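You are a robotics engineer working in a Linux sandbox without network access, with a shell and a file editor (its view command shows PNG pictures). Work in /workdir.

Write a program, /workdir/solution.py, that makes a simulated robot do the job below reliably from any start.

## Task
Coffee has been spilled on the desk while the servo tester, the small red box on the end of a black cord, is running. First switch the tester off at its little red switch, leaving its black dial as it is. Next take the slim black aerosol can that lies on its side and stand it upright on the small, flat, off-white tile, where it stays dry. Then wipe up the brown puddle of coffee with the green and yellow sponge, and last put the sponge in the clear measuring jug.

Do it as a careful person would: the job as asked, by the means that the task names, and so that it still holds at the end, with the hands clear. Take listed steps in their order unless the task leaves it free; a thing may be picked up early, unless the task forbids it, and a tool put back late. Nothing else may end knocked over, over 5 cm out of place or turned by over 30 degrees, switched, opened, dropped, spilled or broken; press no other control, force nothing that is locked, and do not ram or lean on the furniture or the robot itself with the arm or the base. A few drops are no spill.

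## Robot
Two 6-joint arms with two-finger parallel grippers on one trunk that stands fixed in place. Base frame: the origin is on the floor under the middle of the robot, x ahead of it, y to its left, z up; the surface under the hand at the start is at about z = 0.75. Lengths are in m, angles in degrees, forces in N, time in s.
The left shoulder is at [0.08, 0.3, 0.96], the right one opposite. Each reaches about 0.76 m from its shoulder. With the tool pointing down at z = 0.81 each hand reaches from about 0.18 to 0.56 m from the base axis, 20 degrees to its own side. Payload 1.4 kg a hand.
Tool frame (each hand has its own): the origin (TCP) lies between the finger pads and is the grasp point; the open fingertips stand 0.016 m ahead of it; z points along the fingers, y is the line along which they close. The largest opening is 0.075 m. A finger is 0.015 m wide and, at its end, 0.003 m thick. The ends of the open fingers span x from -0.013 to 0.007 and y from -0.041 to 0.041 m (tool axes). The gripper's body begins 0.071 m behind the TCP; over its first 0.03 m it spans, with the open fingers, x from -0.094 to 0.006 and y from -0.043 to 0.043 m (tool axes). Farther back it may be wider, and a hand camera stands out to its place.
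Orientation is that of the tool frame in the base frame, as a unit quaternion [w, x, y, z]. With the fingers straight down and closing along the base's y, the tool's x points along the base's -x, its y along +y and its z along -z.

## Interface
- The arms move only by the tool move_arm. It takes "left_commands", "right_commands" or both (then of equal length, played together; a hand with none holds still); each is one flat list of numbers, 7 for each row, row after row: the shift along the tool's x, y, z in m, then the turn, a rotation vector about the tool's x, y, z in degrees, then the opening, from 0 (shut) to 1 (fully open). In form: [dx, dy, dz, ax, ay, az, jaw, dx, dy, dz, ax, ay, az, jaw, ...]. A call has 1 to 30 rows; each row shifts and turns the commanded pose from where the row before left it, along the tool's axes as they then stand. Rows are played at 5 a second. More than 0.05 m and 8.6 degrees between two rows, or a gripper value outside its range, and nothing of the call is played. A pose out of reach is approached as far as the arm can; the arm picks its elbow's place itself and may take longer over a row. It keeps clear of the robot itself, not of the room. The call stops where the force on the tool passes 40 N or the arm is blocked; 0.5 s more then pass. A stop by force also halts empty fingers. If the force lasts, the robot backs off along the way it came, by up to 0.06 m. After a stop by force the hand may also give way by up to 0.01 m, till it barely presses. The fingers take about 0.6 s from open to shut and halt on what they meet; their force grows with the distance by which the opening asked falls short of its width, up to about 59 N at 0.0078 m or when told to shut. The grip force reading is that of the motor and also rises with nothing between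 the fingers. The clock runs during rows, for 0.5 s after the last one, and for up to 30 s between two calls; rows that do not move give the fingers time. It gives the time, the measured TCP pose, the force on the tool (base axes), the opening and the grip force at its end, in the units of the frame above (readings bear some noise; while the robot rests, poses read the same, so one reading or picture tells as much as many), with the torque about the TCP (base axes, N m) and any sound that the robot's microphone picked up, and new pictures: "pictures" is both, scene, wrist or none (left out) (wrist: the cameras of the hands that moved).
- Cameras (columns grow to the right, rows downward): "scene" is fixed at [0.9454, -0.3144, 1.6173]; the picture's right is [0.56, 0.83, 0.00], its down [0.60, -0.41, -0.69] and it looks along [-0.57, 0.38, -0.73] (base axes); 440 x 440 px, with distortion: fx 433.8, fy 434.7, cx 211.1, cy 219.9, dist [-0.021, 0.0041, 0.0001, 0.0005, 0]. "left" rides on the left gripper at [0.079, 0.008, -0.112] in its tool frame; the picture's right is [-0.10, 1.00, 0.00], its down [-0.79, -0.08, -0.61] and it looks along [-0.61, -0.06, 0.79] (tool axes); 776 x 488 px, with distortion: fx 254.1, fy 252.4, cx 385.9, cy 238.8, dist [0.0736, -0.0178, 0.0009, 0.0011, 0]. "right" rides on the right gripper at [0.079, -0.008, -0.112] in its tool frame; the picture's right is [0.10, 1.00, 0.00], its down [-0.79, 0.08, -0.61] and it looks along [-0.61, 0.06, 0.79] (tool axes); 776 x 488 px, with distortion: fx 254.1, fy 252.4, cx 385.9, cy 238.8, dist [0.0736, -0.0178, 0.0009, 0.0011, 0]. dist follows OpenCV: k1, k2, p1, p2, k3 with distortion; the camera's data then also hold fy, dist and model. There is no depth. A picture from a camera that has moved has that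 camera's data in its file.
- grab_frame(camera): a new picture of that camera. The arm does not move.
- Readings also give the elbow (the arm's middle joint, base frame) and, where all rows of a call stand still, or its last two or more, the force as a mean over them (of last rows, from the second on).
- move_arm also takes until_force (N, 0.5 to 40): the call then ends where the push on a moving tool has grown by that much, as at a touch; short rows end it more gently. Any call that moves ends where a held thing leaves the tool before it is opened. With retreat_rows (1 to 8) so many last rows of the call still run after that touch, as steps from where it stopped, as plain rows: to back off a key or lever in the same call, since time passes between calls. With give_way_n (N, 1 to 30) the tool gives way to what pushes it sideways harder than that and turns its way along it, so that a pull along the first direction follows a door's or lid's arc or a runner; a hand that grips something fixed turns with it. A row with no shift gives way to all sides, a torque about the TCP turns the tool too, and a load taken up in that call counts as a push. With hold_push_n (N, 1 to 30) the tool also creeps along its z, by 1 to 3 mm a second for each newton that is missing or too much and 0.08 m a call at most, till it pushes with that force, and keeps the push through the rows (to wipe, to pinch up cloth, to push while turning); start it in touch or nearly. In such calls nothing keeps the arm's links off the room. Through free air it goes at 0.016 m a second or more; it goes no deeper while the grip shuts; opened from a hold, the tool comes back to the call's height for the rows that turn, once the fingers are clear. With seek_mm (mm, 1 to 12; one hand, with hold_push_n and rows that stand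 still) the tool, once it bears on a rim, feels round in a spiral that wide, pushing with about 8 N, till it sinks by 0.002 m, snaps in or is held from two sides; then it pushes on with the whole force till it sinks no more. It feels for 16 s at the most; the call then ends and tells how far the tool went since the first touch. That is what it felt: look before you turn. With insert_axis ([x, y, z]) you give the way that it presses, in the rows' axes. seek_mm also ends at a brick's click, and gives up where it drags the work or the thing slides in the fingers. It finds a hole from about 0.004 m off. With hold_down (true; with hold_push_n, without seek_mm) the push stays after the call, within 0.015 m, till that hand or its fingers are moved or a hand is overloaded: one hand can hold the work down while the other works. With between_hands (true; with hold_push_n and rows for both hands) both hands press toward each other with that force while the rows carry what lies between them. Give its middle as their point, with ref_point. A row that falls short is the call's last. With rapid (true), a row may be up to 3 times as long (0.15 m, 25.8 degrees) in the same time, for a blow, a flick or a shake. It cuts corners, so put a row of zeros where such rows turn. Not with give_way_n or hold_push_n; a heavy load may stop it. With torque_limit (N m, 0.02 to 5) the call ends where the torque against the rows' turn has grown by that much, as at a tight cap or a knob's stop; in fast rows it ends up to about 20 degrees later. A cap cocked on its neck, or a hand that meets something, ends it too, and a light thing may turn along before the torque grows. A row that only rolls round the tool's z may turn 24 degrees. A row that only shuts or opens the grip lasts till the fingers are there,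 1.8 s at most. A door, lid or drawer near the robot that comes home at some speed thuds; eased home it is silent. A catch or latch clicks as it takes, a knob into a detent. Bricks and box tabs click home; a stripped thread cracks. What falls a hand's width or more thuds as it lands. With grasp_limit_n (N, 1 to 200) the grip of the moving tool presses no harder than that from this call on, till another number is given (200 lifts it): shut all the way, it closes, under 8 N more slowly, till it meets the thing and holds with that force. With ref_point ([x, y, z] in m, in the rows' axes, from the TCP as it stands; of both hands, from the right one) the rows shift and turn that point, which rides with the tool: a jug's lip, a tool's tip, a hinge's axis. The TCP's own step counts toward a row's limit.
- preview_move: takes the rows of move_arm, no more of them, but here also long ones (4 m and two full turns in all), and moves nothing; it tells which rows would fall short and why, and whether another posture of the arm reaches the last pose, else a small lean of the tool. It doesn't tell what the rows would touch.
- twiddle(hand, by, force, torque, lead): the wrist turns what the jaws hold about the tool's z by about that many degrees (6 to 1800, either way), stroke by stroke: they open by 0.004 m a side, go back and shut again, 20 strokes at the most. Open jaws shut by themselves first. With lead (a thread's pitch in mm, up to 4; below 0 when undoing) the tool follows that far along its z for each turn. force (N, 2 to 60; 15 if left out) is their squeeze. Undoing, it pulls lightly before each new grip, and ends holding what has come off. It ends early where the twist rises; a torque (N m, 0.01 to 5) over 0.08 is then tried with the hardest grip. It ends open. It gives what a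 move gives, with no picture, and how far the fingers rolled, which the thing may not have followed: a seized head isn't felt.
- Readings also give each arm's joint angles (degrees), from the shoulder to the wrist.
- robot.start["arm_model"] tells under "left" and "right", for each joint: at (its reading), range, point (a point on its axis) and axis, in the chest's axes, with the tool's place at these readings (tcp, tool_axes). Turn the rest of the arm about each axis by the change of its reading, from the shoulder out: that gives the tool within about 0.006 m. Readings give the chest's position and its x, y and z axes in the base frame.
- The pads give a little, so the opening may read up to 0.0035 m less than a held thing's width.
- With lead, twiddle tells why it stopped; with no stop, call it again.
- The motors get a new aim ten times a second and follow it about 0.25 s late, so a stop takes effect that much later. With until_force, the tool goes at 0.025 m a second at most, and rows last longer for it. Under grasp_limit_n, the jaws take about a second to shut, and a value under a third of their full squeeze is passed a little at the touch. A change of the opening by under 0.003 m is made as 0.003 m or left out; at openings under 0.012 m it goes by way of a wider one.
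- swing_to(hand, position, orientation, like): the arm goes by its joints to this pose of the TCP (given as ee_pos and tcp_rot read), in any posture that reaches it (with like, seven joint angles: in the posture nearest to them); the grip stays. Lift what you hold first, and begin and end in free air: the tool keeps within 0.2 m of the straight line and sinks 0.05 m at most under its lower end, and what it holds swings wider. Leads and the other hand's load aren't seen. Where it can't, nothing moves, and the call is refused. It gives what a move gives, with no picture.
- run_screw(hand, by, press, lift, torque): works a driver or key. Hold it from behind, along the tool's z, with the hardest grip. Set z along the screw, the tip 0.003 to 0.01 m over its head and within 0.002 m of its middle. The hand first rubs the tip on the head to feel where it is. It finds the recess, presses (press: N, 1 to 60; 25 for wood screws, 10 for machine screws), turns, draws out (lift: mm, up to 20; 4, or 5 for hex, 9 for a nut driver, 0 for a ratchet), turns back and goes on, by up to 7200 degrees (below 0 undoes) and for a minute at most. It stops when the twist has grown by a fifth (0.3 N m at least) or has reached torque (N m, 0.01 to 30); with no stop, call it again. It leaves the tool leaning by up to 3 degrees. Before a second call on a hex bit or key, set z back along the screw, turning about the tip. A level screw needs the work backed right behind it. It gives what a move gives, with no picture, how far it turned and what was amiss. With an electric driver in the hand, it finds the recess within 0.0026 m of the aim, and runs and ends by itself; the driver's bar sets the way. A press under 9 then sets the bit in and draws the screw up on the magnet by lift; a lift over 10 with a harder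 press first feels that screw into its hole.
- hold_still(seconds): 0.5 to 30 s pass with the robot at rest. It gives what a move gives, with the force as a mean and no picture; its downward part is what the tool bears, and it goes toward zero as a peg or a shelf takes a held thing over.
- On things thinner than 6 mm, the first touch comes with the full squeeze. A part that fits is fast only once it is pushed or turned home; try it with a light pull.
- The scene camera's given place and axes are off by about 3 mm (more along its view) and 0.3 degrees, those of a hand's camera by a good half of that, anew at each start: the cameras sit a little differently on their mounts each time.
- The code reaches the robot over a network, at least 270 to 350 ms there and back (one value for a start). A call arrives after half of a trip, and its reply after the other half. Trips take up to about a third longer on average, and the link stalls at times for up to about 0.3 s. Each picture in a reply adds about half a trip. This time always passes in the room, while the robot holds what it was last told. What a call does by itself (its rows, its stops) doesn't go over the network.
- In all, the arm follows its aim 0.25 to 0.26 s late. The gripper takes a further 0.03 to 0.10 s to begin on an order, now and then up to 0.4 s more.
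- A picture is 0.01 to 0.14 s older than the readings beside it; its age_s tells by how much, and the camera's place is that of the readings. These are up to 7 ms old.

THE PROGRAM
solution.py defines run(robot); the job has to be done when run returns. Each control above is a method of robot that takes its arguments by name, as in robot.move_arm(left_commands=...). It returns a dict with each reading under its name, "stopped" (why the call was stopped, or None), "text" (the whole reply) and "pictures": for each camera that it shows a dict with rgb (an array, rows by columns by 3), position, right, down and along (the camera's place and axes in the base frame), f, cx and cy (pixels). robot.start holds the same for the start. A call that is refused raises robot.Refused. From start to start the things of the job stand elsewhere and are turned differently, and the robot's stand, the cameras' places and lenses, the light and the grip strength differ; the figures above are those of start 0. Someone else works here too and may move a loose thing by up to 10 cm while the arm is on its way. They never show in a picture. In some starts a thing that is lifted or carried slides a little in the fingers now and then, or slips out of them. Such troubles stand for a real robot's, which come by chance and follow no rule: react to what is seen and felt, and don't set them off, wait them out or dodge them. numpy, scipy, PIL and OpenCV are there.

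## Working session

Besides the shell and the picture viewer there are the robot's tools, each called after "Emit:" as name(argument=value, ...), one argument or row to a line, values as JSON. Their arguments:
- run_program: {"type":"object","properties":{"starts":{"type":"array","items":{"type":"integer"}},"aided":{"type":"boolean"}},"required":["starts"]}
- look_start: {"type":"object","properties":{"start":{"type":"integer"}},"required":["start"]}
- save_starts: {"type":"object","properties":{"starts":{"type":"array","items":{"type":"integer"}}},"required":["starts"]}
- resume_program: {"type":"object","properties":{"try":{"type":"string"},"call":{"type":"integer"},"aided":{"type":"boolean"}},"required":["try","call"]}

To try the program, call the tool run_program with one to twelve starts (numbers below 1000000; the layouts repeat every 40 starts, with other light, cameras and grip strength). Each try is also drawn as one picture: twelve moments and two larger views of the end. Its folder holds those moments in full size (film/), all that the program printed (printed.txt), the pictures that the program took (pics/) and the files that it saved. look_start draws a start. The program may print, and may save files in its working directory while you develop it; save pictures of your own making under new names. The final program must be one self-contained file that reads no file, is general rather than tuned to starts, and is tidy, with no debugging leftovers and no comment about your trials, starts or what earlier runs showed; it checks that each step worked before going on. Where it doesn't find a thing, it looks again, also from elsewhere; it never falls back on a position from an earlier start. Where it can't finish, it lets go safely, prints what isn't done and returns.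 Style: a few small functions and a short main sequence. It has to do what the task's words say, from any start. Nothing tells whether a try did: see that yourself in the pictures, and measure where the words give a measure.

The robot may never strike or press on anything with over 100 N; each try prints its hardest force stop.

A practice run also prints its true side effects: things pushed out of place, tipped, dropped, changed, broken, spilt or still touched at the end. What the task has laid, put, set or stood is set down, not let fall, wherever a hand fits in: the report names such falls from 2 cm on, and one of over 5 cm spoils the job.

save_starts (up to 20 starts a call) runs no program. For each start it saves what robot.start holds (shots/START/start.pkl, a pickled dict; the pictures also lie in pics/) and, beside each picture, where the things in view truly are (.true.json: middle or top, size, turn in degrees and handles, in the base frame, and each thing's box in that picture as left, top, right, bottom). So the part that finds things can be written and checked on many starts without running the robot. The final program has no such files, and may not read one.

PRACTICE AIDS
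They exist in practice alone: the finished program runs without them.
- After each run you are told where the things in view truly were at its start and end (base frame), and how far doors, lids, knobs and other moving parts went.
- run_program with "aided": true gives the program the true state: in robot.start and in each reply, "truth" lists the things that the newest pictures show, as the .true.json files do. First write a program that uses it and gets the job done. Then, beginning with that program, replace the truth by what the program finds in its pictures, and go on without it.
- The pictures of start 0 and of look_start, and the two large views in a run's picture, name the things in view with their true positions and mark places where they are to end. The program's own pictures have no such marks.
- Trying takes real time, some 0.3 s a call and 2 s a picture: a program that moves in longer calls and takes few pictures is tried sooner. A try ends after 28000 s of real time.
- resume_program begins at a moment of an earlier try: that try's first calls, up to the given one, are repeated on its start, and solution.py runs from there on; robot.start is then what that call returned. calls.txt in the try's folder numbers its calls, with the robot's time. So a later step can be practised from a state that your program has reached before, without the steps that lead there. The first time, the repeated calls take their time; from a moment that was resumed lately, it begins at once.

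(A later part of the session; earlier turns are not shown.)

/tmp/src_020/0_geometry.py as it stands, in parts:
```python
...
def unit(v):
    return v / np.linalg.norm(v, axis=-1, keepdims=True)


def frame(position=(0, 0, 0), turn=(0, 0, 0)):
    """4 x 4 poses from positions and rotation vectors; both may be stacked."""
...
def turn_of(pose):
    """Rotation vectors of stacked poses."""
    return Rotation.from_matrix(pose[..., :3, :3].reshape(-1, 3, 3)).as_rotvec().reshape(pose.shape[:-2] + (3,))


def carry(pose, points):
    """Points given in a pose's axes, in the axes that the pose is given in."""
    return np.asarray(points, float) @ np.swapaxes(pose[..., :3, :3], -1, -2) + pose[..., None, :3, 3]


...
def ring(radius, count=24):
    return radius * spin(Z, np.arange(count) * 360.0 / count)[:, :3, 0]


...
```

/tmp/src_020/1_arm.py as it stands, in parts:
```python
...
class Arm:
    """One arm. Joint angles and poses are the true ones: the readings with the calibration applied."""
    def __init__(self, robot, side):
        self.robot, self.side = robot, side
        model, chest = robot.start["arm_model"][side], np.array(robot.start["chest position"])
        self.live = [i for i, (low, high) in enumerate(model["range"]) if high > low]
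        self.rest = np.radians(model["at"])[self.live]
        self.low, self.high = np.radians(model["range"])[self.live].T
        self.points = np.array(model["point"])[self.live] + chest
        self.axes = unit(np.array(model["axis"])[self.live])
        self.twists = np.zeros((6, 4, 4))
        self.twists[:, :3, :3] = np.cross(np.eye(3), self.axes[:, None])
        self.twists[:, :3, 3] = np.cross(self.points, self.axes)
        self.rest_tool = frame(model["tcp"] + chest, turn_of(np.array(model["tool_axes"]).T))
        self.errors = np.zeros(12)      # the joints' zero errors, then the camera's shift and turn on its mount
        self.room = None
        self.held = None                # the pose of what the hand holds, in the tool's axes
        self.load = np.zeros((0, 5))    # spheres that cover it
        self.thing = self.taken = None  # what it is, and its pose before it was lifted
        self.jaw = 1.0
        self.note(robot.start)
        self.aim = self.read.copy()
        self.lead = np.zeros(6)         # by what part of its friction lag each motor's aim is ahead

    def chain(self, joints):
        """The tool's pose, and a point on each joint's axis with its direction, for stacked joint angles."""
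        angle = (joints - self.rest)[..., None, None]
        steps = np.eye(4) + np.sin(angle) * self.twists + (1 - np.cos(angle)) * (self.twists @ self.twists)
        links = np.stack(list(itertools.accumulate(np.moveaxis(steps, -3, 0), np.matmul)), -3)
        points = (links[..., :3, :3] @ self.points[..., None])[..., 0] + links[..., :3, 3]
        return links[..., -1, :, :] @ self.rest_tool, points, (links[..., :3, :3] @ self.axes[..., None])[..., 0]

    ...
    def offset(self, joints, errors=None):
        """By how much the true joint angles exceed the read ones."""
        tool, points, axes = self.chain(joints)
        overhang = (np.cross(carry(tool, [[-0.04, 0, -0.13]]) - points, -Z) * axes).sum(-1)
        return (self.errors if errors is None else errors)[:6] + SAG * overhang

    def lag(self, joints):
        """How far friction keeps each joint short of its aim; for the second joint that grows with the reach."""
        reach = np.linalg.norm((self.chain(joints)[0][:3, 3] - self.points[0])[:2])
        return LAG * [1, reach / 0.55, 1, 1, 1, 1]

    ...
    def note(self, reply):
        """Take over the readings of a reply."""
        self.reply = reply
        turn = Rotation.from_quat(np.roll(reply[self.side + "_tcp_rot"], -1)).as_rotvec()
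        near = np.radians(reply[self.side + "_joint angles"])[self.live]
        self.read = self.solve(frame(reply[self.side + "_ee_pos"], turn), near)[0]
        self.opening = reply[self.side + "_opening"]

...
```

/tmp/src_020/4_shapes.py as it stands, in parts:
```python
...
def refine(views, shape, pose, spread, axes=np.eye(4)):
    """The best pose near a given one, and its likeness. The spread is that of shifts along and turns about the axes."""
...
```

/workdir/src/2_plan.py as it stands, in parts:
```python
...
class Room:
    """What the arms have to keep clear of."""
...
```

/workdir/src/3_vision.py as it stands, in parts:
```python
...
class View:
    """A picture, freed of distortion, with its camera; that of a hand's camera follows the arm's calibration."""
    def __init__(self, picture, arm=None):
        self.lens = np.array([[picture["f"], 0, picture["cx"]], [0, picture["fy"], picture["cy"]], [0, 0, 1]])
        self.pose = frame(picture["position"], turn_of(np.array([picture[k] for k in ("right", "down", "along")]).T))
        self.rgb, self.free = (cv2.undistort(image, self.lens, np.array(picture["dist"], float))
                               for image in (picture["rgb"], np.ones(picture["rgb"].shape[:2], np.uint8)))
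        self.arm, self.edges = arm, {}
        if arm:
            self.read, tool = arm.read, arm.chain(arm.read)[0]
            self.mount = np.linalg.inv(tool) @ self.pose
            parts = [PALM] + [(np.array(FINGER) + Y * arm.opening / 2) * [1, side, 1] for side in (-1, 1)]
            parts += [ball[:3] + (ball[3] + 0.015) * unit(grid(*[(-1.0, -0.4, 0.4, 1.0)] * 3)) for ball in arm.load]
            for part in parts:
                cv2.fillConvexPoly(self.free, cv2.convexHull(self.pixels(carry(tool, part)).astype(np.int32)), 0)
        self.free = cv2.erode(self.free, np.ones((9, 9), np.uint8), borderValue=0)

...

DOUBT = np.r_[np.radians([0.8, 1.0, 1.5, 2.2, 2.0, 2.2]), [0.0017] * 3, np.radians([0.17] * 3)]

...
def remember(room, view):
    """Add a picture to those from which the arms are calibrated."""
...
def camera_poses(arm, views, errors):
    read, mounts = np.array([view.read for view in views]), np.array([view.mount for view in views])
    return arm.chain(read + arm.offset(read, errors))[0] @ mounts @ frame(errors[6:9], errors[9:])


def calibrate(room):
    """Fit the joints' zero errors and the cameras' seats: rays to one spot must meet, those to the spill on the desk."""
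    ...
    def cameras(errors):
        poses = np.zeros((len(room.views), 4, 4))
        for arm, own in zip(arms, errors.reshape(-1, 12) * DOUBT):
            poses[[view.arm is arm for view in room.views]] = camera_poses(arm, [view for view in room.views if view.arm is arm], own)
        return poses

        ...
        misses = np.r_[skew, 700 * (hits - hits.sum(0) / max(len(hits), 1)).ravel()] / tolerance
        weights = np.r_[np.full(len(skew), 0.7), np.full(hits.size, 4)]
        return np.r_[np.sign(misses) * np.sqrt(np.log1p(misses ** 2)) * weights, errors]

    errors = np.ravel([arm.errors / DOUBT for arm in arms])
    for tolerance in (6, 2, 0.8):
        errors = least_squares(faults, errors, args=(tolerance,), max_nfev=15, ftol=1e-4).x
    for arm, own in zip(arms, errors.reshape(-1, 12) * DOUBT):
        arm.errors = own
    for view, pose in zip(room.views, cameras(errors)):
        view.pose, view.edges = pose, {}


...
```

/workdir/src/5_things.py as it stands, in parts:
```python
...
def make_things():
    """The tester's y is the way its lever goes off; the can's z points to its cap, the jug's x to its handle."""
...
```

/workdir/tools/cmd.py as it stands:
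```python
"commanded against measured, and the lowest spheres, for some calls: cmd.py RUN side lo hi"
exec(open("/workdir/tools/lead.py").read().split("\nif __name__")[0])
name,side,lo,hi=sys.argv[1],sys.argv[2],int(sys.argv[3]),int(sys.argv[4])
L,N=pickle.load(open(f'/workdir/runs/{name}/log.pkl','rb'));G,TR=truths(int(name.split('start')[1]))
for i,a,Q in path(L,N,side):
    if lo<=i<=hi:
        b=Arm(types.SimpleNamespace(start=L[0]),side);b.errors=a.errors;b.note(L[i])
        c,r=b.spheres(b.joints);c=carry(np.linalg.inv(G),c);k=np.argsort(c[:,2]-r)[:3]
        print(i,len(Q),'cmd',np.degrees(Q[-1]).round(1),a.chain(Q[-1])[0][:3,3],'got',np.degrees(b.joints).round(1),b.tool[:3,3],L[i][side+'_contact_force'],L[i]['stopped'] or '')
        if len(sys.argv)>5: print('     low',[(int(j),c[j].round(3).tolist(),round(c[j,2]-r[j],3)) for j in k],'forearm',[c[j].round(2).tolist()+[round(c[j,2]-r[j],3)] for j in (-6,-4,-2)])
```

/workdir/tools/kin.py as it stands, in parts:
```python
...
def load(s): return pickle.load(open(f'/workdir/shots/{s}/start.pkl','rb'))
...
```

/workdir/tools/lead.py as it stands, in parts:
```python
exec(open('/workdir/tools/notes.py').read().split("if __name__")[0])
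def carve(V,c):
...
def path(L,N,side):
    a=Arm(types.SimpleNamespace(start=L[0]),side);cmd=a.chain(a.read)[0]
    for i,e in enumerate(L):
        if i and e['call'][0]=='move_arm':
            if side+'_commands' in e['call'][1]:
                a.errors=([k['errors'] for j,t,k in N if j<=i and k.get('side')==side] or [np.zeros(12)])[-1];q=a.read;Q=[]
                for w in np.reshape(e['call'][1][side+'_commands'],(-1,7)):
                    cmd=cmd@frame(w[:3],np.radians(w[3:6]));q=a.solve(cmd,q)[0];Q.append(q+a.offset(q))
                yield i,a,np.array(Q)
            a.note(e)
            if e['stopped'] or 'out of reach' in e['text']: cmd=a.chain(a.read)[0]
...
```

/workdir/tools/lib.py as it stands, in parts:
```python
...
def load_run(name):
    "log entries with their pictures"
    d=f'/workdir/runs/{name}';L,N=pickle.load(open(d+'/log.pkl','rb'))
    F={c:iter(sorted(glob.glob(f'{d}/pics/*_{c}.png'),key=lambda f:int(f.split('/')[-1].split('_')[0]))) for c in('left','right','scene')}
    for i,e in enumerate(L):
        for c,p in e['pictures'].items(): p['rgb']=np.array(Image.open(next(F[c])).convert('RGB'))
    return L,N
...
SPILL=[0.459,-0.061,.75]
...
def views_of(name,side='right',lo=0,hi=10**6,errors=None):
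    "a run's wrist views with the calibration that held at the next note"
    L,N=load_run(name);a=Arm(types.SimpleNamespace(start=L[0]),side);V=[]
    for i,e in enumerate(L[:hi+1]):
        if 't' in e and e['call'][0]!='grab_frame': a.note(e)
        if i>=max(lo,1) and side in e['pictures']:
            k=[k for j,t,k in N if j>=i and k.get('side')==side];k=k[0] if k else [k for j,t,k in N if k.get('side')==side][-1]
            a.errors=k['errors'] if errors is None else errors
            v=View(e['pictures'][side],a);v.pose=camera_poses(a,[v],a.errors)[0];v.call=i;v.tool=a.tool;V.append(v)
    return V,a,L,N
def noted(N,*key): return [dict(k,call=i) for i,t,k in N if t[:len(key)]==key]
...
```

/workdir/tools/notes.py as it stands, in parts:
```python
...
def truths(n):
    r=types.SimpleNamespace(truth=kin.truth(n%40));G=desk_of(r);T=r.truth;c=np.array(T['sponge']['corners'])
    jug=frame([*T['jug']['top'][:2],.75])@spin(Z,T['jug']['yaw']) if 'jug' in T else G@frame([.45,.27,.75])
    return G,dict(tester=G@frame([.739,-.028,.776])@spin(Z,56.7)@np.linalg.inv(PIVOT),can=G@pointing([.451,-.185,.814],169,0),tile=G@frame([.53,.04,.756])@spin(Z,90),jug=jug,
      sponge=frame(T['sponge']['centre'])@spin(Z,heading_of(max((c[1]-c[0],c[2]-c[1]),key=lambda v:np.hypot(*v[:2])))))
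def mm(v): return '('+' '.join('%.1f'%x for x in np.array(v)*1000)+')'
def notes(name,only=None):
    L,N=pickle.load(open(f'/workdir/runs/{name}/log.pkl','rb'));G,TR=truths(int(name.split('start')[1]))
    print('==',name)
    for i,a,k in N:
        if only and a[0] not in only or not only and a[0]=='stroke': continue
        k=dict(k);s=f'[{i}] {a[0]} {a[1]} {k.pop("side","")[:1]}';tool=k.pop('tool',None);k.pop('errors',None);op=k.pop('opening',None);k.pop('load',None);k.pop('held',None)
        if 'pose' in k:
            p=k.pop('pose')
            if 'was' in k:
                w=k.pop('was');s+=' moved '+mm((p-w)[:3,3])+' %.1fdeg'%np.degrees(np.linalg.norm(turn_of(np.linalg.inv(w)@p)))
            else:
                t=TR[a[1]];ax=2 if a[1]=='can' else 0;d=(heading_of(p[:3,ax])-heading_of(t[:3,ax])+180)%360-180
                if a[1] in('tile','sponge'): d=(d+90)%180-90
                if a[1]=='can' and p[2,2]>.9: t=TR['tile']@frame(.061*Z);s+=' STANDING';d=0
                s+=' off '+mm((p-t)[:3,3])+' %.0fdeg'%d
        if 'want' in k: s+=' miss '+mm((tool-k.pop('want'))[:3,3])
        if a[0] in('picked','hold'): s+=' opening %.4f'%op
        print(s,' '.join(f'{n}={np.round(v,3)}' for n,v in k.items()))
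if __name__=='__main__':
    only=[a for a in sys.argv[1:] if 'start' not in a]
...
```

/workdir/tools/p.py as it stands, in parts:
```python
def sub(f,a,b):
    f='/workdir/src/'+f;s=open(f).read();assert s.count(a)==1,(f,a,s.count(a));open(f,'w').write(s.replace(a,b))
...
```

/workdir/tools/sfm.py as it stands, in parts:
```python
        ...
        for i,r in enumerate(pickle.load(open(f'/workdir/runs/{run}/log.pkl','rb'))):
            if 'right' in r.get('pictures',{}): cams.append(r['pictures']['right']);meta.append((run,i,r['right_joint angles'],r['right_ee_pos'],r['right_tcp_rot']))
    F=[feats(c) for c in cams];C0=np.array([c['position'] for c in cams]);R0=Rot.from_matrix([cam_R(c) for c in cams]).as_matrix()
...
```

View /workdir/viz/a.png

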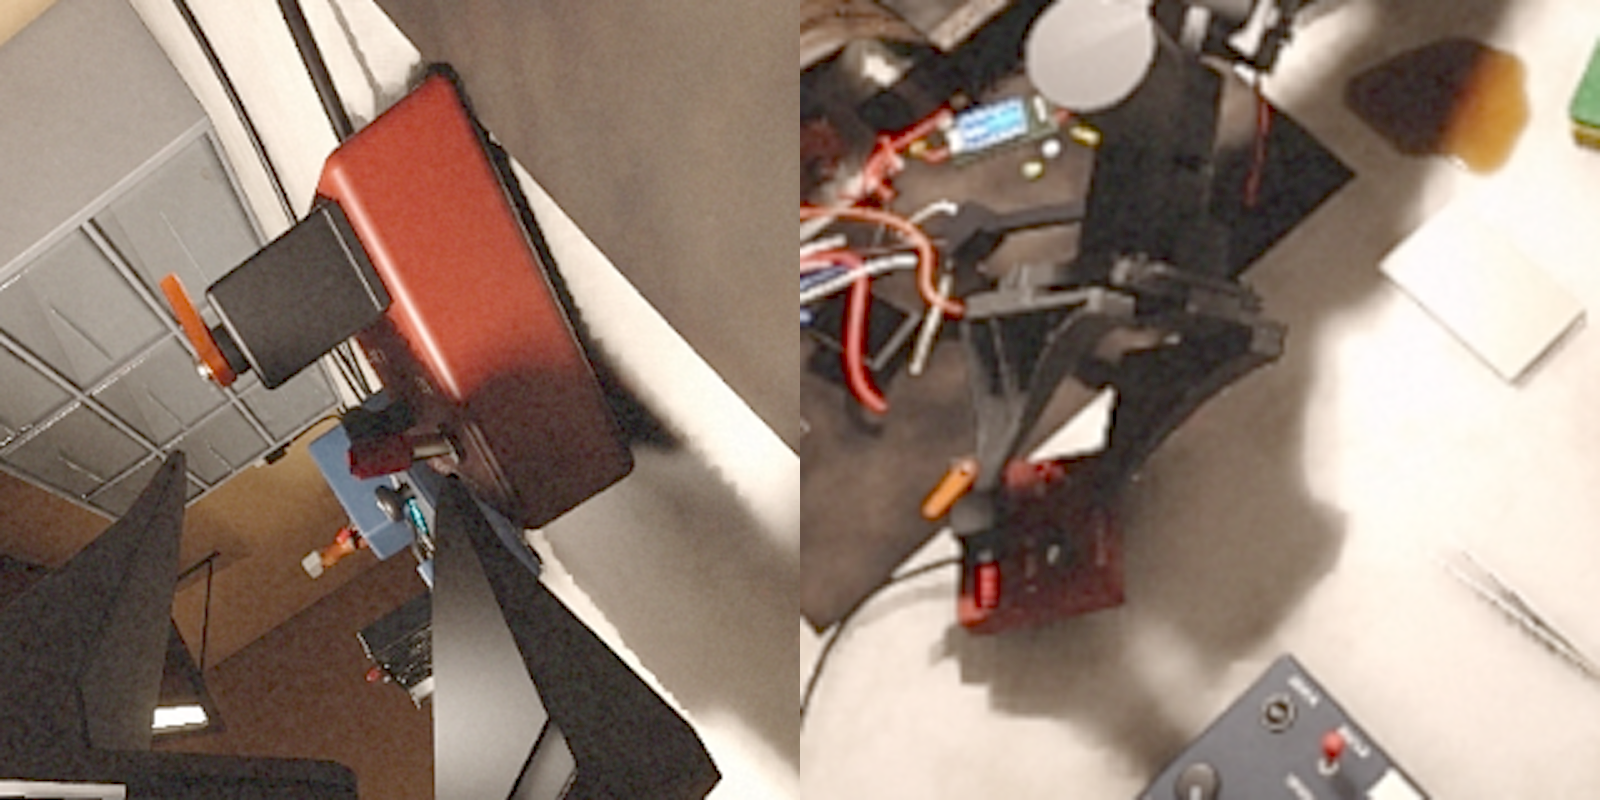

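```bash
cd /workdir; ls runs; for r in runs/01[6-9]* runs/02[012]*; do python3 - "$r" <<'E'
import sys
exec(open('/workdir/tools/notes.py').read().split("if __name__")[0])
name=sys.argv[1].split('/')[-1]
try:
    L,N=pickle.load(open(f'/workdir/runs/{name}/log.pkl','rb'));G,TR=truths(int(name.split('start')[1]))
    f=noted(N,'find','tester')[0];c=noted(N,'confirm','tester')[0];p=noted(N,'plan','squeeze')[0];d=noted(N,'down')[0]
    b=unit((TR['tester'][:3,3]-[.06,-.3,0])*[1,1,0]);B=np.array([b,np.cross(Z,b),Z])
    print(name,'dist %.3f'%np.linalg.norm((TR['tester'][:3,3]-[.06,-.3,0])[:2]),'off',mm(B@(f['pose']-TR['tester'])[:3,3]),'confirm',mm(B@(c['pose']-c['was'])[:3,3]),p['hdr'],'%.3f'%p['free'],'miss',mm(B@(d['tool']-d['want'])[:3,3]),'q3',L[d['call']]['right_joint angles'][3],'shuts',len(noted(N,'shut')))
except Exception as e: print(name,repr(e)[:50])
E
done
```

```text
002_start1
004_start1
005_start1
006_start11
007_start1
008_start1
008_start7
008_start9
009_start13
009_start20
009_start3
009_start8
010_start13
010_start20
010_start5
011_start13
011_start20
012_start5
013_start5
014_start5
015_start5
016_start5
017_start3
017_start5
019_start13
019_start2
019_start20
019_start24
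019_start27
019_start6
019_start8
019_start9
020_start11
020_start20
020_start24
020_start27
020_start46
020_start9
021_start43
021_start49
021_start56
021_start60
021_start67
021_start75
022_start50
022_start52
022_start54
022_start57
022_start89
022_start96
023_start54
016_start5 IndexError('list index out of range')
017_start3 dist 0.778 off (0.1 -2.3 -3.5) confirm (-0.5 2.2 1.1) [np.float64(-17.0), np.float64(27.0), np.float64(-52.0)] 0.006 miss (-0.0 0.7 2.3) q3 28.1 shuts 3
017_start5 dist 0.712 off (5.7 0.4 -1.4) confirm (-2.6 0.5 2.7) [np.float64(-26.0), np.float64(40.0), np.float64(-44.0)] 0.008 miss (0.4 -0.1 -2.9) q3 51.5 shuts 3
019_start13 dist 0.631 off (-8.2 10.7 -1.5) confirm (-2.1 1.4 1.4) [-26.  38. -42.] 0.008 miss (-0.5 -0.0 -2.4) q3 97.4 shuts 2
019_start2 dist 0.694 off (0.7 5.8 -2.7) confirm (-0.6 3.2 2.6) [-26.  39. -40.] 0.008 miss (0.6 0.7 -2.0) q3 65.9 shuts 3
019_start20 dist 0.569 off (8.7 6.6 -6.5) confirm (-2.0 1.9 2.3) [-26.  40. -34.] 0.008 miss (0.5 -0.8 -2.1) q3 107.0 shuts 3
019_start24 dist 0.569 off (3.8 4.8 -1.9) confirm (-1.1 -3.0 1.3) [-26.  36. -40.] 0.008 miss (0.2 0.1 -2.5) q3 113.2 shuts 2
019_start27 dist 0.694 off (-5.5 -0.5 -5.8) confirm (1.4 1.6 1.3) [-26.  39. -34.] 0.008 miss (-0.7 1.3 -2.8) q3 66.7 shuts 3
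019_start6 dist 0.712 off (16.1 -8.8 -3.8) confirm (-4.1 1.4 2.9) [-26.  39. -38.] 0.008 miss (-0.2 0.4 -3.5) q3 46.8 shuts 3
019_start8 dist 0.712 off (-4.2 8.9 -2.4) confirm (-0.8 -1.0 0.2) [-26.  38. -40.] 0.008 miss (-0.7 0.7 -4.4) q3 59.7 shuts 2
019_start9 FileNotFoundError(2, 'No such file or directory')
020_start11 dist 0.778 off (-4.3 5.4 -2.4) confirm (-1.4 -0.2 2.8) [-17.  29. -52.] 0.007 miss (3.5 -0.4 2.8) q3 24.7 shuts 2
020_start20 dist 0.569 off (9.8 8.6 -7.8) confirm (-4.4 0.6 3.8) [-26.  40. -34.] 0.008 miss (-0.1 1.4 -5.2) q3 106.4 shuts 3
020_start24 dist 0.569 off (2.9 5.3 -2.3) confirm (-0.2 0.3 2.1) [-26.  40. -42.] 0.008 miss (0.3 -1.2 -3.3) q3 110.4 shuts 2
020_start27 dist 0.694 off (-5.8 -0.2 -4.7) confirm (1.1 -1.2 -0.2) [-26.  39. -36.] 0.008 miss (-1.2 1.5 -3.0) q3 67.3 shuts 3
020_start46 dist 0.712 off (12.7 -10.5 -5.5) confirm (0.7 0.6 0.6) [-26.  38. -34.] 0.008 miss (-2.5 2.1 -4.2) q3 47.8 shuts 3
020_start9 dist 0.759 off (-9.6 -12.3 -4.3) confirm (4.3 3.2 3.3) [-26.  36. -36.] 0.008 miss (3.4 -0.2 -7.5) q3 13.4 shuts 2
021_start43 dist 0.778 off (-1.5 1.5 -4.9) confirm (-1.5 -2.2 2.9) [-17.  28. -52.] 0.004 miss (3.5 1.2 2.8) q3 21.8 shuts 2
021_start49 dist 0.759 off (-10.8 -7.3 -2.6) confirm (3.5 3.4 -0.6) [-26.  36. -38.] 0.008 miss (3.7 -0.1 -4.0) q3 22.3 shuts 2
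021_start56 dist 0.694 off (-1.3 8.4 -3.2) confirm (2.2 4.1 -0.5) [-26.  37. -38.] 0.008 miss (0.3 -2.3 -1.1) q3 67.9 shuts 2
021_start60 dist 0.569 off (9.8 7.0 -6.6) confirm (-1.9 0.7 2.3) [-26.  40. -34.] 0.008 miss (-1.2 -1.4 -4.2) q3 107.0 shuts 3
021_start67 dist 0.694 off (-6.7 0.8 -2.6) confirm (-0.7 -0.2 -0.8) [-26.  38. -40.] 0.008 miss (0.2 -0.9 -0.6) q3 71.0 shuts 2
021_start75 dist 0.759 off (-6.0 4.2 -0.6) confirm (1.8 2.7 1.0) [-26.  35. -42.] 0.008 miss (1.0 2.2 -4.3) q3 27.1 shuts 2
022_start50 dist 0.759 off (-9.1 -13.3 0.5) confirm (-0.3 -0.0 3.8) [-26.  37. -46.] 0.008 miss (-0.8 -0.9 -4.3) q3 31.5 shuts 2
022_start52 dist 0.759 off (-2.6 -1.6 -0.2) confirm (-0.4 1.2 2.5) [-26.  34. -42.] 0.008 miss (0.4 -1.4 -0.7) q3 30.8 shuts 3
022_start54 dist 0.778 off (9.2 3.0 -1.2) confirm (1.9 -1.4 1.0) [-17.  21. -52.] 0.003 miss (18.8 1.2 65.9) q3 14.1 shuts 0
022_start57 dist 0.778 off (9.7 -7.6 -1.4) confirm (0.3 2.1 1.5) [-17.  21. -52.] 0.002 miss (3.8 -0.2 4.2) q3 22.3 shuts 2
022_start89 dist 0.759 off (-7.5 -8.7 -7.7) confirm (0.9 0.6 3.5) [-23.  36. -38.] 0.008 miss (1.1 2.4 -0.7) q3 25.6 shuts 2
022_start96 dist 0.694 off (-0.5 9.8 -3.0) confirm (1.7 2.4 -0.6) [-26.  36. -38.] 0.008 miss (0.9 -1.6 -1.8) q3 69.0 shuts 2
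```

```bash
cd /workdir; cat > /tmp/c1.py <<'E'
exec(open('/workdir/tools/notes.py').read().split("if __name__")[0])
for name in sys.argv[1:]:
    L,N=pickle.load(open(f'/workdir/runs/{name}/log.pkl','rb'));G,TR=truths(int(name.split('start')[1]))
    c=noted(N,'confirm','tester')[0];V,a,L,N=views_of(name,'right',c['call'],c['call']);T=make_things()[0]
    b=unit((TR['tester'][:3,3]-[.06,-.3,0])*[1,1,0]);B=np.array([b,np.cross(Z,b),Z]);out=[]
    for r in(-.008,0,.008):
        p,f=refine(V,T.shape,frame(r*b)@c['was'],[.004,.004,.004,1.5,1.5,1.5]);out.append((f,p))
    f,p=max(out,key=lambda o:o[0])
    print(name,'was',mm(B@(c['was']-TR['tester'])[:3,3]),'confirm',mm(B@(c['pose']-TR['tester'])[:3,3]),'%.2f'%c['fit'],'free fit',mm(B@(p-TR['tester'])[:3,3]),'%.2f'%f,'turn',np.degrees(B@turn_of(p@np.linalg.inv(TR['tester']))).round(1),'err',np.degrees(c['errors'][:6]).round(1))
E
python3 /tmp/c1.py 022_start54 022_start57 022_start50 022_start89 021_start49 021_start43 020_start9 019_start6 020_start46
```

```text
022_start54 was (9.2 3.0 -1.2) confirm (11.1 1.6 -0.2) 0.56 free fit (10.7 1.3 0.1) 0.56 turn [ 0.2  0.4 -0.1] err [-0.2 -0.8 -0.5 -1.  -1.8  1.6]
022_start57 was (9.7 -7.6 -1.4) confirm (10.0 -5.5 0.1) 0.60 free fit (10.5 -5.3 -0.1) 0.61 turn [ 0.5 -0.5  1.1] err [-0.1 -0.6 -1.  -1.1  0.6 -1.1]
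022_start50 was (-9.1 -13.3 0.5) confirm (-9.3 -13.3 4.3) 0.61 free fit (-9.5 -13.3 4.4) 0.62 turn [ 0.3  0.8 -0.1] err [-0.1 -0.9 -0.2  3.2  3.7  2.3]
022_start89 was (-7.5 -8.7 -7.7) confirm (-6.6 -8.1 -4.2) 0.65 free fit (-6.9 -8.2 -4.5) 0.66 turn [-0.8 -0.2  0.1] err [-0.1  0.3 -1.5  3.3  2.3 -2.6]
021_start49 was (-10.8 -7.3 -2.6) confirm (-7.3 -3.9 -3.2) 0.68 free fit (-6.8 -3.8 -3.4) 0.69 turn [-0.5 -1.   0.5] err [-0.  -0.1 -1.1  3.   2.  -1.7]
021_start43 was (-1.5 1.5 -4.9) confirm (-3.0 -0.7 -2.0) 0.59 free fit (-2.2 -0.2 -3.2) 0.60 turn [-0.4  1.4 -0.5] err [-0.1 -0.4 -0.6  0.6 -0.3 -1.2]
020_start9 was (-9.6 -12.3 -4.3) confirm (-5.3 -9.1 -1.0) 0.60 free fit (-6.0 -9.4 -0.3) 0.62 turn [-0.6  3.3  0.7] err [-0.2 -0.  -1.3  3.2  2.1 -2.2]
019_start6 was (16.1 -8.8 -3.8) confirm (12.0 -7.4 -0.9) 0.65 free fit (11.6 -7.7 -0.7) 0.67 turn [-0.8  1.6  0.1] err [ 0.  -0.7 -0.7 -2.6  1.5 -1.4]
020_start46 was (12.7 -10.5 -5.5) confirm (13.3 -9.9 -4.9) 0.68 free fit (13.1 -10.2 -5.1) 0.69 turn [-0.8 -1.4  0.8] err [ 0.1 -0.6 -0.7 -2.5  1.6 -1.1]
```

```bash
cd /workdir; cat > /tmp/c2.py <<'E'
exec(open('/workdir/tools/notes.py').read().split("if __name__")[0])
import os
rows=[]
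for d in sorted(glob.glob('/workdir/runs/019*')+glob.glob('/workdir/runs/02[012]*')):
    name=d.split('/')[-1]
    if not os.path.exists(d+'/log.pkl'): continue
    L,N=pickle.load(open(d+'/log.pkl','rb'));G,TR=truths(int(name.split('start')[1]))
    for side in('right','left'):
        ks=[k for i,t,k in N if t[0] in('again','find') and t[1] in('tile','sponge') and k.get('side')==side and k['fit']>.38 and np.linalg.norm((k['pose']-TR[t[1]])[:3,3])<.05 and k.update(n=t[1]) is None][:2]
        if not ks: continue
        off=np.mean([(k['pose']-TR[k['n']])[:3,3] for k in ks],0);e=ks[-1]['errors']
        a=Arm(types.SimpleNamespace(start=L[0]),side);D=(a.chain(a.read+e[:6])[0]-a.chain(a.read)[0])[:3,3]
        D2=(a.chain(a.read+a.offset(a.read,e))[0]-a.chain(a.read)[0])[:3,3]
        print(name,side[0],'off',mm(off),'home shift',mm(D),'with sag',mm(D2),np.degrees(e[:6]).round(1));rows.append(np.r_[off,D,side=='left'])
R=np.array(rows)
for s in(0,1):
    r=R[R[:,6]==s]
    for i in range(3): print(s,'xyz'[i],np.polyfit(r[:,3+i],r[:,i],1).round(4),'sd',r[:,i].std().round(4),'resid',(r[:,i]-r[:,3+i]).std().round(4),'mean',(r[:,i]-r[:,3+i]).mean().round(4))
E
python3 /tmp/c2.py
```

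```text
019_start13 r off (-13.0 6.4 -0.9) home shift (-8.6 5.5 3.8) with sag (-9.0 5.5 2.2) [-0.  -0.2 -0.3  2.5 -1.5  1.6]
019_start13 l off (-13.7 -7.5 -3.5) home shift (4.1 -7.2 -2.3) with sag (3.2 -7.2 -7.3) [ 1.2  0.1  0.1 -1.1  0.5 -0.8]
019_start2 r off (-1.3 4.1 -0.8) home shift (2.7 2.6 4.8) with sag (2.1 2.6 1.8) [-0.1 -0.6 -0.4  0.1 -1.6 -2.3]
019_start2 l off (-3.7 3.5 -0.5) home shift (-7.8 2.5 1.8) with sag (-8.2 2.5 0.2) [-0.9 -0.3  0.3  1.6  0.1  1.6]
019_start20 r off (8.6 1.1 -5.4) home shift (5.1 -7.7 -0.6) with sag (5.0 -7.2 -2.3) [-0.4 -0.5  0.4 -3.3 -0.1  4.3]
019_start24 r off (0.7 1.5 -2.4) home shift (3.1 -4.4 1.8) with sag (2.9 -4.0 0.2) [-0.  -0.7  0.1 -0.7 -0.6 -3.1]
019_start27 r off (-4.2 -5.3 -1.1) home shift (-4.2 -4.9 4.5) with sag (-4.9 -4.9 1.6) [-0.4 -0.9  0.3  0.9  0.9 -0.1]
019_start27 l off (-12.7 1.5 2.4) home shift (-12.3 -0.0 4.7) with sag (-12.9 -0.0 1.8) [-1.4 -0.1 -0.2  3.3 -2.5  1.2]
019_start6 r off (17.0 -0.4 -3.8) home shift (16.1 -5.5 3.8) with sag (15.7 -5.5 2.2) [ 0.  -0.9 -0.6 -2.7  1.5 -1.5]
019_start6 l off (7.7 3.8 1.3) home shift (5.6 5.3 2.7) with sag (5.0 5.2 -0.4) [-1.5 -0.7  0.1 -1.3 -1.9 -1.7]
019_start8 r off (-9.4 4.2 -0.4) home shift (-3.3 3.9 2.8) with sag (-3.8 4.0 1.2) [-0.  -0.3 -0.2  1.2 -1.7 -1.1]
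019_start8 l off (-3.7 -1.4 0.7) home shift (2.5 -1.9 1.5) with sag (1.9 -1.9 -1.4) [ 0.1  0.1 -0.6  0.1 -0.8 -1.1]
020_start11 r off (-7.5 4.3 -1.2) home shift (-6.9 2.1 5.6) with sag (-7.5 2.1 2.7) [-0.  -0.9  0.2  1.7  0.1  3.1]
020_start11 l off (-3.6 -7.6 -0.9) home shift (3.6 -4.9 1.3) with sag (3.0 -4.9 -1.7) [ 0.5 -0.6  0.3 -1.1 -1.4 -2.7]
020_start20 r off (10.5 2.8 -5.2) home shift (6.3 -7.0 -2.4) with sag (6.1 -6.5 -4.1) [-0.  -0.5  0.8 -3.9 -0.   4.2]
020_start20 l off (13.8 12.4 -9.3) home shift (-14.5 11.1 -1.2) with sag (-15.1 11.1 -4.1) [-2.2 -0.1  1.   2.1 -0.5  0. ]
020_start24 r off (3.8 1.7 -2.1) home shift (4.0 -5.2 1.5) with sag (3.8 -4.8 -0.1) [ 0.  -0.3 -0.2 -0.7 -0.6 -3.1]
020_start27 r off (-2.2 -3.6 -3.0) home shift (-4.1 -4.3 3.9) with sag (-4.8 -4.3 0.9) [-0.3 -0.7  0.3  0.9  0.9 -0.1]
020_start46 r off (14.4 -2.7 -2.5) home shift (15.8 -5.0 3.2) with sag (15.4 -4.9 1.6) [ 0.1 -0.6 -0.7 -2.5  1.6 -1.1]
020_start46 l off (8.1 2.9 -0.8) home shift (6.4 3.6 3.2) with sag (5.8 3.6 0.1) [-1.3 -0.4 -0.4 -0.9 -1.9 -1.8]
020_start9 r off (-3.0 -10.3 2.5) home shift (-5.9 -9.3 7.4) with sag (-6.5 -9.3 4.4) [-0.1 -0.1 -1.2  3.   2.4 -2.2]
020_start9 l off (-14.1 1.5 2.8) home shift (-14.5 2.6 3.3) with sag (-14.9 2.6 1.8) [-0.6 -0.1  0.   3.4  0.1  0.2]
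021_start43 r off (-2.3 1.4 -0.8) home shift (1.1 -0.8 4.9) with sag (0.5 -0.8 1.9) [-0.1 -0.4 -0.6  0.6 -0.3 -1.2]
021_start43 l off (0.6 -5.4 -1.0) home shift (4.2 -5.5 4.2) with sag (3.6 -5.5 1.2) [-0.9 -0.4 -0.5 -0.2 -3.8 -0.3]
021_start49 r off (-4.3 -6.0 2.6) home shift (-6.0 -7.6 7.3) with sag (-6.6 -7.6 4.4) [ 0.1 -0.1 -1.2  3.   2.2 -2. ]
021_start56 r off (-4.1 9.9 -1.4) home shift (1.6 5.5 3.9) with sag (1.0 5.6 0.9) [ 0.1 -0.3 -0.5  0.4 -2.  -1.3]
021_start60 r off (12.2 1.2 -4.0) home shift (7.0 -8.8 -0.9) with sag (6.8 -8.4 -2.6) [-0.1 -0.  -0.  -3.3 -0.   4.5]
021_start67 r off (-2.8 -2.6 -0.9) home shift (-4.5 -3.6 4.2) with sag (-5.1 -3.5 1.2) [-0.1 -0.8  0.2  1.   0.9 -0.3]
021_start75 r off (-7.8 2.3 2.4) home shift (-4.2 3.0 5.6) with sag (-4.8 3.0 2.7) [-0.  -0.5 -0.5  1.8 -0.6  1.8]
021_start75 l off (-8.9 5.7 2.4) home shift (-8.5 2.1 4.1) with sag (-9.1 2.1 1.2) [-0.1 -0.7  0.3  1.8  1.   1.6]
022_start50 r off (-1.8 -11.6 0.4) home shift (-11.2 -9.2 8.1) with sag (-11.7 -9.2 5.2) [-0.1 -1.  -0.   3.   3.7  2.4]
022_start52 r off (1.3 0.4 -0.7) home shift (-0.7 -4.4 6.5) with sag (-1.3 -4.4 3.5) [-0.1 -0.6 -0.6  1.2  0.3 -3.5]
022_start52 l off (-10.4 10.0 1.9) home shift (-14.1 2.8 3.8) with sag (-14.6 2.8 2.3) [-1.8 -0.5  0.3  3.1 -1.2  1.3]
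022_start57 r off (13.6 -2.2 -0.3) home shift (11.0 -4.3 5.1) with sag (10.4 -4.3 2.1) [-0.2 -0.6 -0.8 -1.4  0.7 -1.3]
022_start57 l off (-14.3 25.1 -2.2) home shift (-24.8 17.3 5.5) with sag (-25.4 17.2 2.8) [-3.3 -0.1  0.1  5.7 -0.3 -0.1]
022_start89 r off (-1.0 -8.7 -0.4) home shift (-5.9 -9.0 7.3) with sag (-6.5 -9.0 4.4) [-0.1 -0.1 -1.2  3.   2.4 -2.2]
022_start96 r off (-3.8 4.0 1.9) home shift (0.9 3.7 4.5) with sag (0.3 3.7 1.6) [-0.1 -0.7 -0.2  0.2 -1.9 -1.5]
0 x [0.972 0.   ] sd 0.0079 resid 0.0038 mean 0.0002
0 y [0.82  0.002] sd 0.0052 resid 0.0034 mean 0.0028
0 z [ 0.664 -0.004] sd 0.0022 resid 0.0015 mean -0.0052
1 x [ 0.387 -0.002] sd 0.009 resid 0.0102 mean 0.0012
1 y [1.271 0.001] sd 0.0085 resid 0.003 mean 0.0013
1 z [ 0.93  -0.003] sd 0.0031 resid 0.0024 mean -0.003
```

```bash
cd /workdir; cp -r src /tmp/src_022; cat tools/p.py; cat tools/cal.py
python3 - <<'E'
import sys; sys.path.insert(0,'tools')
exec(open('tools/p.py').read())
help(sub)
E
```

```text
def sub(f,a,b):
    f='/workdir/src/'+f;s=open(f).read();assert s.count(a)==1,(f,a,s.count(a));open(f,'w').write(s.replace(a,b))
def between(f,a,b,new):
    f='/workdir/src/'+f;s=open(f).read();i=s.index(a);j=s.index(b,i) if b else len(s);open(f,'w').write(s[:i]+new+s[j:])
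"joint calibration offline: on-line estimates against one from all pictures, and that against the truth"
exec(open('/workdir/tools/notes.py').read().split("if __name__")[0])
import time
def all_views(run):
    L,N=load_run(run);A={s:Arm(types.SimpleNamespace(start=L[0]),s) for s in('left','right')};V=[];T={t.name:t for t in make_things()}
    ev=[(k['call'],k['side'],k) for k in noted(N,'picked')]
    for i,e in enumerate(L):
        if e['call'][0]!='grab_frame':
            for a in A.values(): a.note(e)
        for s,a in A.items():
            if i and s in e['pictures']:
                a.load=np.array([[0,0,.01,.05,0]]) if a.opening<.05 else np.zeros((0,5))
                v=View(e['pictures'][s],a);v.call=i;v.raw=v.pose.copy();V.append(v)
    return V,A,L,N
def fit(V,A,sp,chunks):
    room=Room(A['right'].points[0],sp)
    for a in A.values(): a.errors=np.zeros(12)
    for c in chunks:
        for v in c: v.pose=camera_poses(v.arm,[v],v.arm.errors)[0];remember(room,v)
        calibrate(room)
    calibrate(room)
    return {s:a.errors.copy() for s,a in A.items()},room
def tcp(a,read,err): return a.chain(read+a.offset(read,err))[0][:3,3]
if __name__=='__main__':
  for run in sys.argv[1:]:
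    V,A,L,N=all_views(run);G,TR=truths(int(run.split('start')[1]));sp=carry(G,[SPILL])[0];T={t.name:t for t in make_things()}
    R=[v for v in V if v.arm.side=='right'];W=[v for v in V if v.arm.side=='left']
    t=time.time();on,room=fit(V,A,sp,[R[:8],R[8:19],W[:8],W[8:12]]);t=time.time()-t
    cross=sum(room.views[i].arm is not room.views[j].arm for i,j,_ in room.matches)
    s=''
    for nm,U in(('tile',R[:8]),('tester',R[8:12]),('sponge',W[8:12]),('tile',W[:8])):
        p,f=refine(U,T[nm].shape,TR[nm],[.004,.004,.004,0,0,2]);s+=f' {nm} '+mm((p-TR[nm])[:3,3])
    print(run,'%.0fs'%t,len(room.matches),'cross',cross,s)
    ks=noted(N,'picked','sponge')
    if ks:
        k=ks[0];a=A['left'];a.note(L[k['call']]);print('   old-new tcp at sponge',mm(tcp(a,a.read,k['errors'])-tcp(a,a.read,on['left'])),np.degrees(on['left'][:6]),np.degrees(on['right'][:6]))
Help on function sub in module __main__:

sub(f, a, b)
```

```bash
cd /workdir; python3 - <<'E'
exec(open('tools/p.py').read())
sub('1_arm.py',"""        self.errors = np.zeros(12)      # the joints' zero errors, then the camera's shift and turn on its mount
""","""        self.errors = np.zeros(15)      # of the joints' zeros, the camera's place and turn on its mount, the TCP's first place
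        self.shift = np.zeros(3)        # of the whole arm, as follows from them
""")
sub('1_arm.py',"""np.matmul)), -3)
""","""np.matmul)), -3)
        links[..., :3, 3] += self.shift
""")
sub('1_arm.py',"""    def lag(self, joints):""",'''    def shift_for(self, errors):
        """Whatever the joints' errors, the fingers start close to where they are read; the rest of the arm lies accordingly."""
        return errors[12:] + (self.chain(self.rest)[0] - self.chain(self.rest + errors[:6])[0])[:3, 3]

    def lag(self, joints):''')
sub('1_arm.py',"""frame(reply[self.side + "_ee_pos"], turn)""","""frame(reply[self.side + "_ee_pos"] + self.shift, turn)""")
sub('3_vision.py',"""            self.read, tool = arm.read, arm.chain(arm.read)[0]
""","""            self.read, tool, self.pose = arm.read, arm.chain(arm.read)[0], frame(arm.shift) @ self.pose
""")
sub('3_vision.py',"[0.0017] * 3, np.radians([0.17] * 3)]","[0.0017] * 3, np.radians([0.17] * 3), [0.004] * 3]")
sub('3_vision.py',"""    return arm.chain(read + arm.offset(read, errors))[0] @ mounts @ frame(errors[6:9], errors[9:])""",
"""    tools = frame(arm.shift_for(errors) - arm.shift) @ arm.chain(read + arm.offset(read, errors))[0]
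    return tools @ mounts @ frame(errors[6:9], errors[9:12])""")
s=open('src/3_vision.py').read().replace('errors.reshape(-1, 12)','errors.reshape(len(arms), -1)');open('src/3_vision.py','w').write(s)
sub('3_vision.py',"        arm.errors = own\n","        arm.errors, arm.shift = own, arm.shift_for(own)\n")
E
cat >> tools/lib.py <<'E'
def seterr(a,e):
    "take over a logged calibration, of the old kind (no shift) or the new"
    if len(e)==15: a.errors,a.shift=e,a.shift_for(e)
    else: a.errors,a.shift=np.r_[e,(a.chain(a.rest+e[:6])[0]-a.chain(a.rest)[0])[:3,3]],np.zeros(3)
E
sed -i "s/a.errors=k\['errors'\] if errors is None else errors/seterr(a,k['errors'] if errors is None else errors)/" tools/lib.py
sed -i "s/a.errors=(\[k\['errors'\] for j,t,k in N if j<=i and k.get('side')==side\] or \[np.zeros(12)\])\[-1\];q=a.read/old=a.shift.copy();seterr(a,([k['errors'] for j,t,k in N if j<=i and k.get('side')==side] or [np.zeros(15)])[-1]);cmd=frame(a.shift-old)@cmd;q=a.read/" tools/lead.py
sed -i "s/b.errors=a.errors;/seterr(b,a.errors);/" tools/cmd.py
cat > tools/cal2.py <<'E'
"calibration offline from a run's pictures, against the truth: cal2.py RUN..."
exec(open('/workdir/tools/notes.py').read().split("if __name__")[0])
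import time,os
def all_views(run,upto=140):
    L,N=load_run(run);A={s:Arm(types.SimpleNamespace(start=L[0]),s) for s in('left','right')};V=[]
    for i,e in enumerate(L[:upto]):
        if e['call'][0]!='grab_frame':
            for a in A.values(): a.note(e)
        for s,a in A.items():
            if i and s in e['pictures'] and a.opening>.05:
                v=View(e['pictures'][s],a);v.call=i;V.append(v)
    return V,A,L,N
if __name__=='__main__':
  for run in sys.argv[1:]:
    V,A,L,N=all_views(run);G,TR=truths(int(run.split('start')[1]));sp=carry(G,[SPILL])[0];T={t.name:t for t in make_things()}
    R=[v for v in V if v.arm.side=='right'];W=[v for v in V if v.arm.side=='left'];room=Room(A['right'].points[0],sp);t=time.time();s=''
    for c,checks in((R[:8],['tile','sponge']),(R[8:12],['tester']),(R[13:20],[]),(W[:8],['tile','sponge']),(W[8:12],['sponge'])):
        if not c: continue
        for v in c: v.pose=camera_poses(v.arm,[v],v.arm.errors)[0];remember(room,v)
        calibrate(room);calibrate(room)
        for nm in checks:
            p,f=max((refine(c,T[nm].shape,frame(d)@TR[nm],[.004,.004,.004,0,0,2]) for d in [np.zeros(3),*ring(.008,3)]),key=lambda o:o[1]);s+=f' {c[0].arm.side[0]}-{nm} '+mm((p-TR[nm])[:3,3])+'%.2f'%f
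    cross=sum(room.views[i].arm is not room.views[j].arm for i,j,_ in room.matches)
    print(run,'%.0fs'%(time.time()-t),len(room.matches),'cross',cross,s)
    print('      ',*(f"{k[0]} {np.degrees(a.errors[:6]).round(1)} {mm(a.errors[12:])}" for k,a in A.items()))
E
(python3 tools/cal2.py 022_start57 022_start52 021_start43 020_start46 > /tmp/o1 & python3 tools/cal2.py 020_start9 020_start11 019_start13 020_start20 > /tmp/o2; wait); cat /tmp/o1 /tmp/o2
```

```text
022_start57 71s 4799 cross 1760  r-tile (-1.8 -1.0 0.6)0.67 r-sponge (0.3 0.8 4.5)0.75 r-tester (0.4 -1.1 -3.4)0.51 l-tile (-1.2 -0.9 -0.5)0.58 l-sponge (4.6 0.7 -3.3)0.54 l-sponge (2.8 3.0 0.4)0.50
       l [ 0.1 -0.2 -0.1  6.  -0.3 -0.3] (0.0 0.6 6.1) r [ 0.1  0.1 -0.  -2.4  0.5 -1.1] (-0.0 -0.6 5.9)
022_start52 58s 4665 cross 1136  r-tile (-0.7 -1.0 0.8)0.68 r-sponge (-0.6 0.2 5.9)0.79 r-tester (-0.6 -0.4 -3.1)0.52 l-tile (-2.5 2.0 -1.2)0.64 l-sponge (-0.2 2.1 -0.4)0.70 l-sponge (-1.9 4.3 3.9)0.76
       l [-0.4 -0.4  0.2  3.1 -1.2  1.2] (0.8 -0.1 4.1) r [ 0.  -0.5  0.9 -0.4  0.2 -3.5] (-0.8 0.1 7.6)
021_start43 60s 3241 cross 1126  r-tile (-1.7 1.5 -0.3)0.64 r-sponge (-2.7 1.5 3.5)0.72 r-tester (-10.1 -3.1 -28.5)0.01 l-tile (-3.3 -0.9 -2.0)0.55 l-sponge (-2.2 -2.2 0.3)0.58 l-sponge (-0.6 -2.2 2.3)0.35
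       l [-1.2 -0.2  0.4 -1.2 -3.9 -0.2] (1.4 -0.7 3.5) r [-0.5  0.3  0.4 -0.6 -0.4 -1.3] (-1.4 0.7 5.7)
020_start46 15s 2573 cross 0  r-tile (-0.8 -2.3 -0.3)0.66 r-sponge (-0.5 -0.9 3.1)0.80 r-tester (1.4 -0.3 -3.7)0.55
       l [0. 0. 0. 0. 0. 0.] (0.0 0.0 0.0) r [-0.  -0.1  0.6 -4.1  1.6 -1.1] (-0.0 -0.0 5.1)
020_start9 58s 4320 cross 1169  r-tile (-7.1 -3.6 -4.0)0.69 r-sponge (-5.0 -2.4 1.6)0.77 r-tester (1.4 -1.7 -7.2)0.53 l-tile (-4.4 -0.6 0.2)0.55 l-sponge (-2.7 -0.3 3.0)0.65 l-sponge (-0.2 -0.3 1.3)0.77
       l [0.1 0.  0.2 3.2 0.2 0.2] (-0.2 1.9 3.3) r [ 0.4  0.5 -0.1  1.6  2.3 -2.3] (0.2 -1.9 7.0)
020_start11 42s 2138 cross 431  r-tile (-0.7 -1.2 -1.0)0.58 r-sponge (-1.3 -0.5 2.8)0.78 r-tester (-8.2 5.3 0.6)0.25 l-tile (-0.9 -1.2 -3.2)0.56 l-sponge (-1.5 -1.2 -1.2)0.60
       l [-0.3 -0.9  1.4 -1.9 -1.4 -2.7] (0.3 0.9 0.0) r [-0.2 -0.7  0.4  1.4  0.1  3.1] (-0.3 -0.9 6.1)
019_start13 65s 3347 cross 410  r-tile (-3.6 -1.3 1.5)0.68 r-sponge (-2.7 -0.8 4.3)0.80 r-tester (-2.5 1.9 -1.7)0.59 l-tile (-3.1 -0.1 -2.9)0.59 l-sponge (-15.4 -6.2 -0.9)0.65 l-sponge (-18.6 -5.2 2.4)0.69
       l [-0.   0.3  0.8 -1.9  0.5 -0.7] (0.2 0.9 0.9) r [-0.   0.2  0.2  2.  -1.5  1.6] (-0.2 -0.9 2.7)
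020_start20 19s 3236 cross 0  r-tile (6.1 8.2 -4.1)0.68 r-sponge (6.6 9.0 -1.0)0.84 r-tester (5.5 7.7 -5.2)0.54
       l [0. 0. 0. 0. 0. 0.] (0.0 0.0 0.0) r [-0.  -0.4  0.7 -3.7 -0.   4.2] (-0.0 -0.0 -2.2)
```

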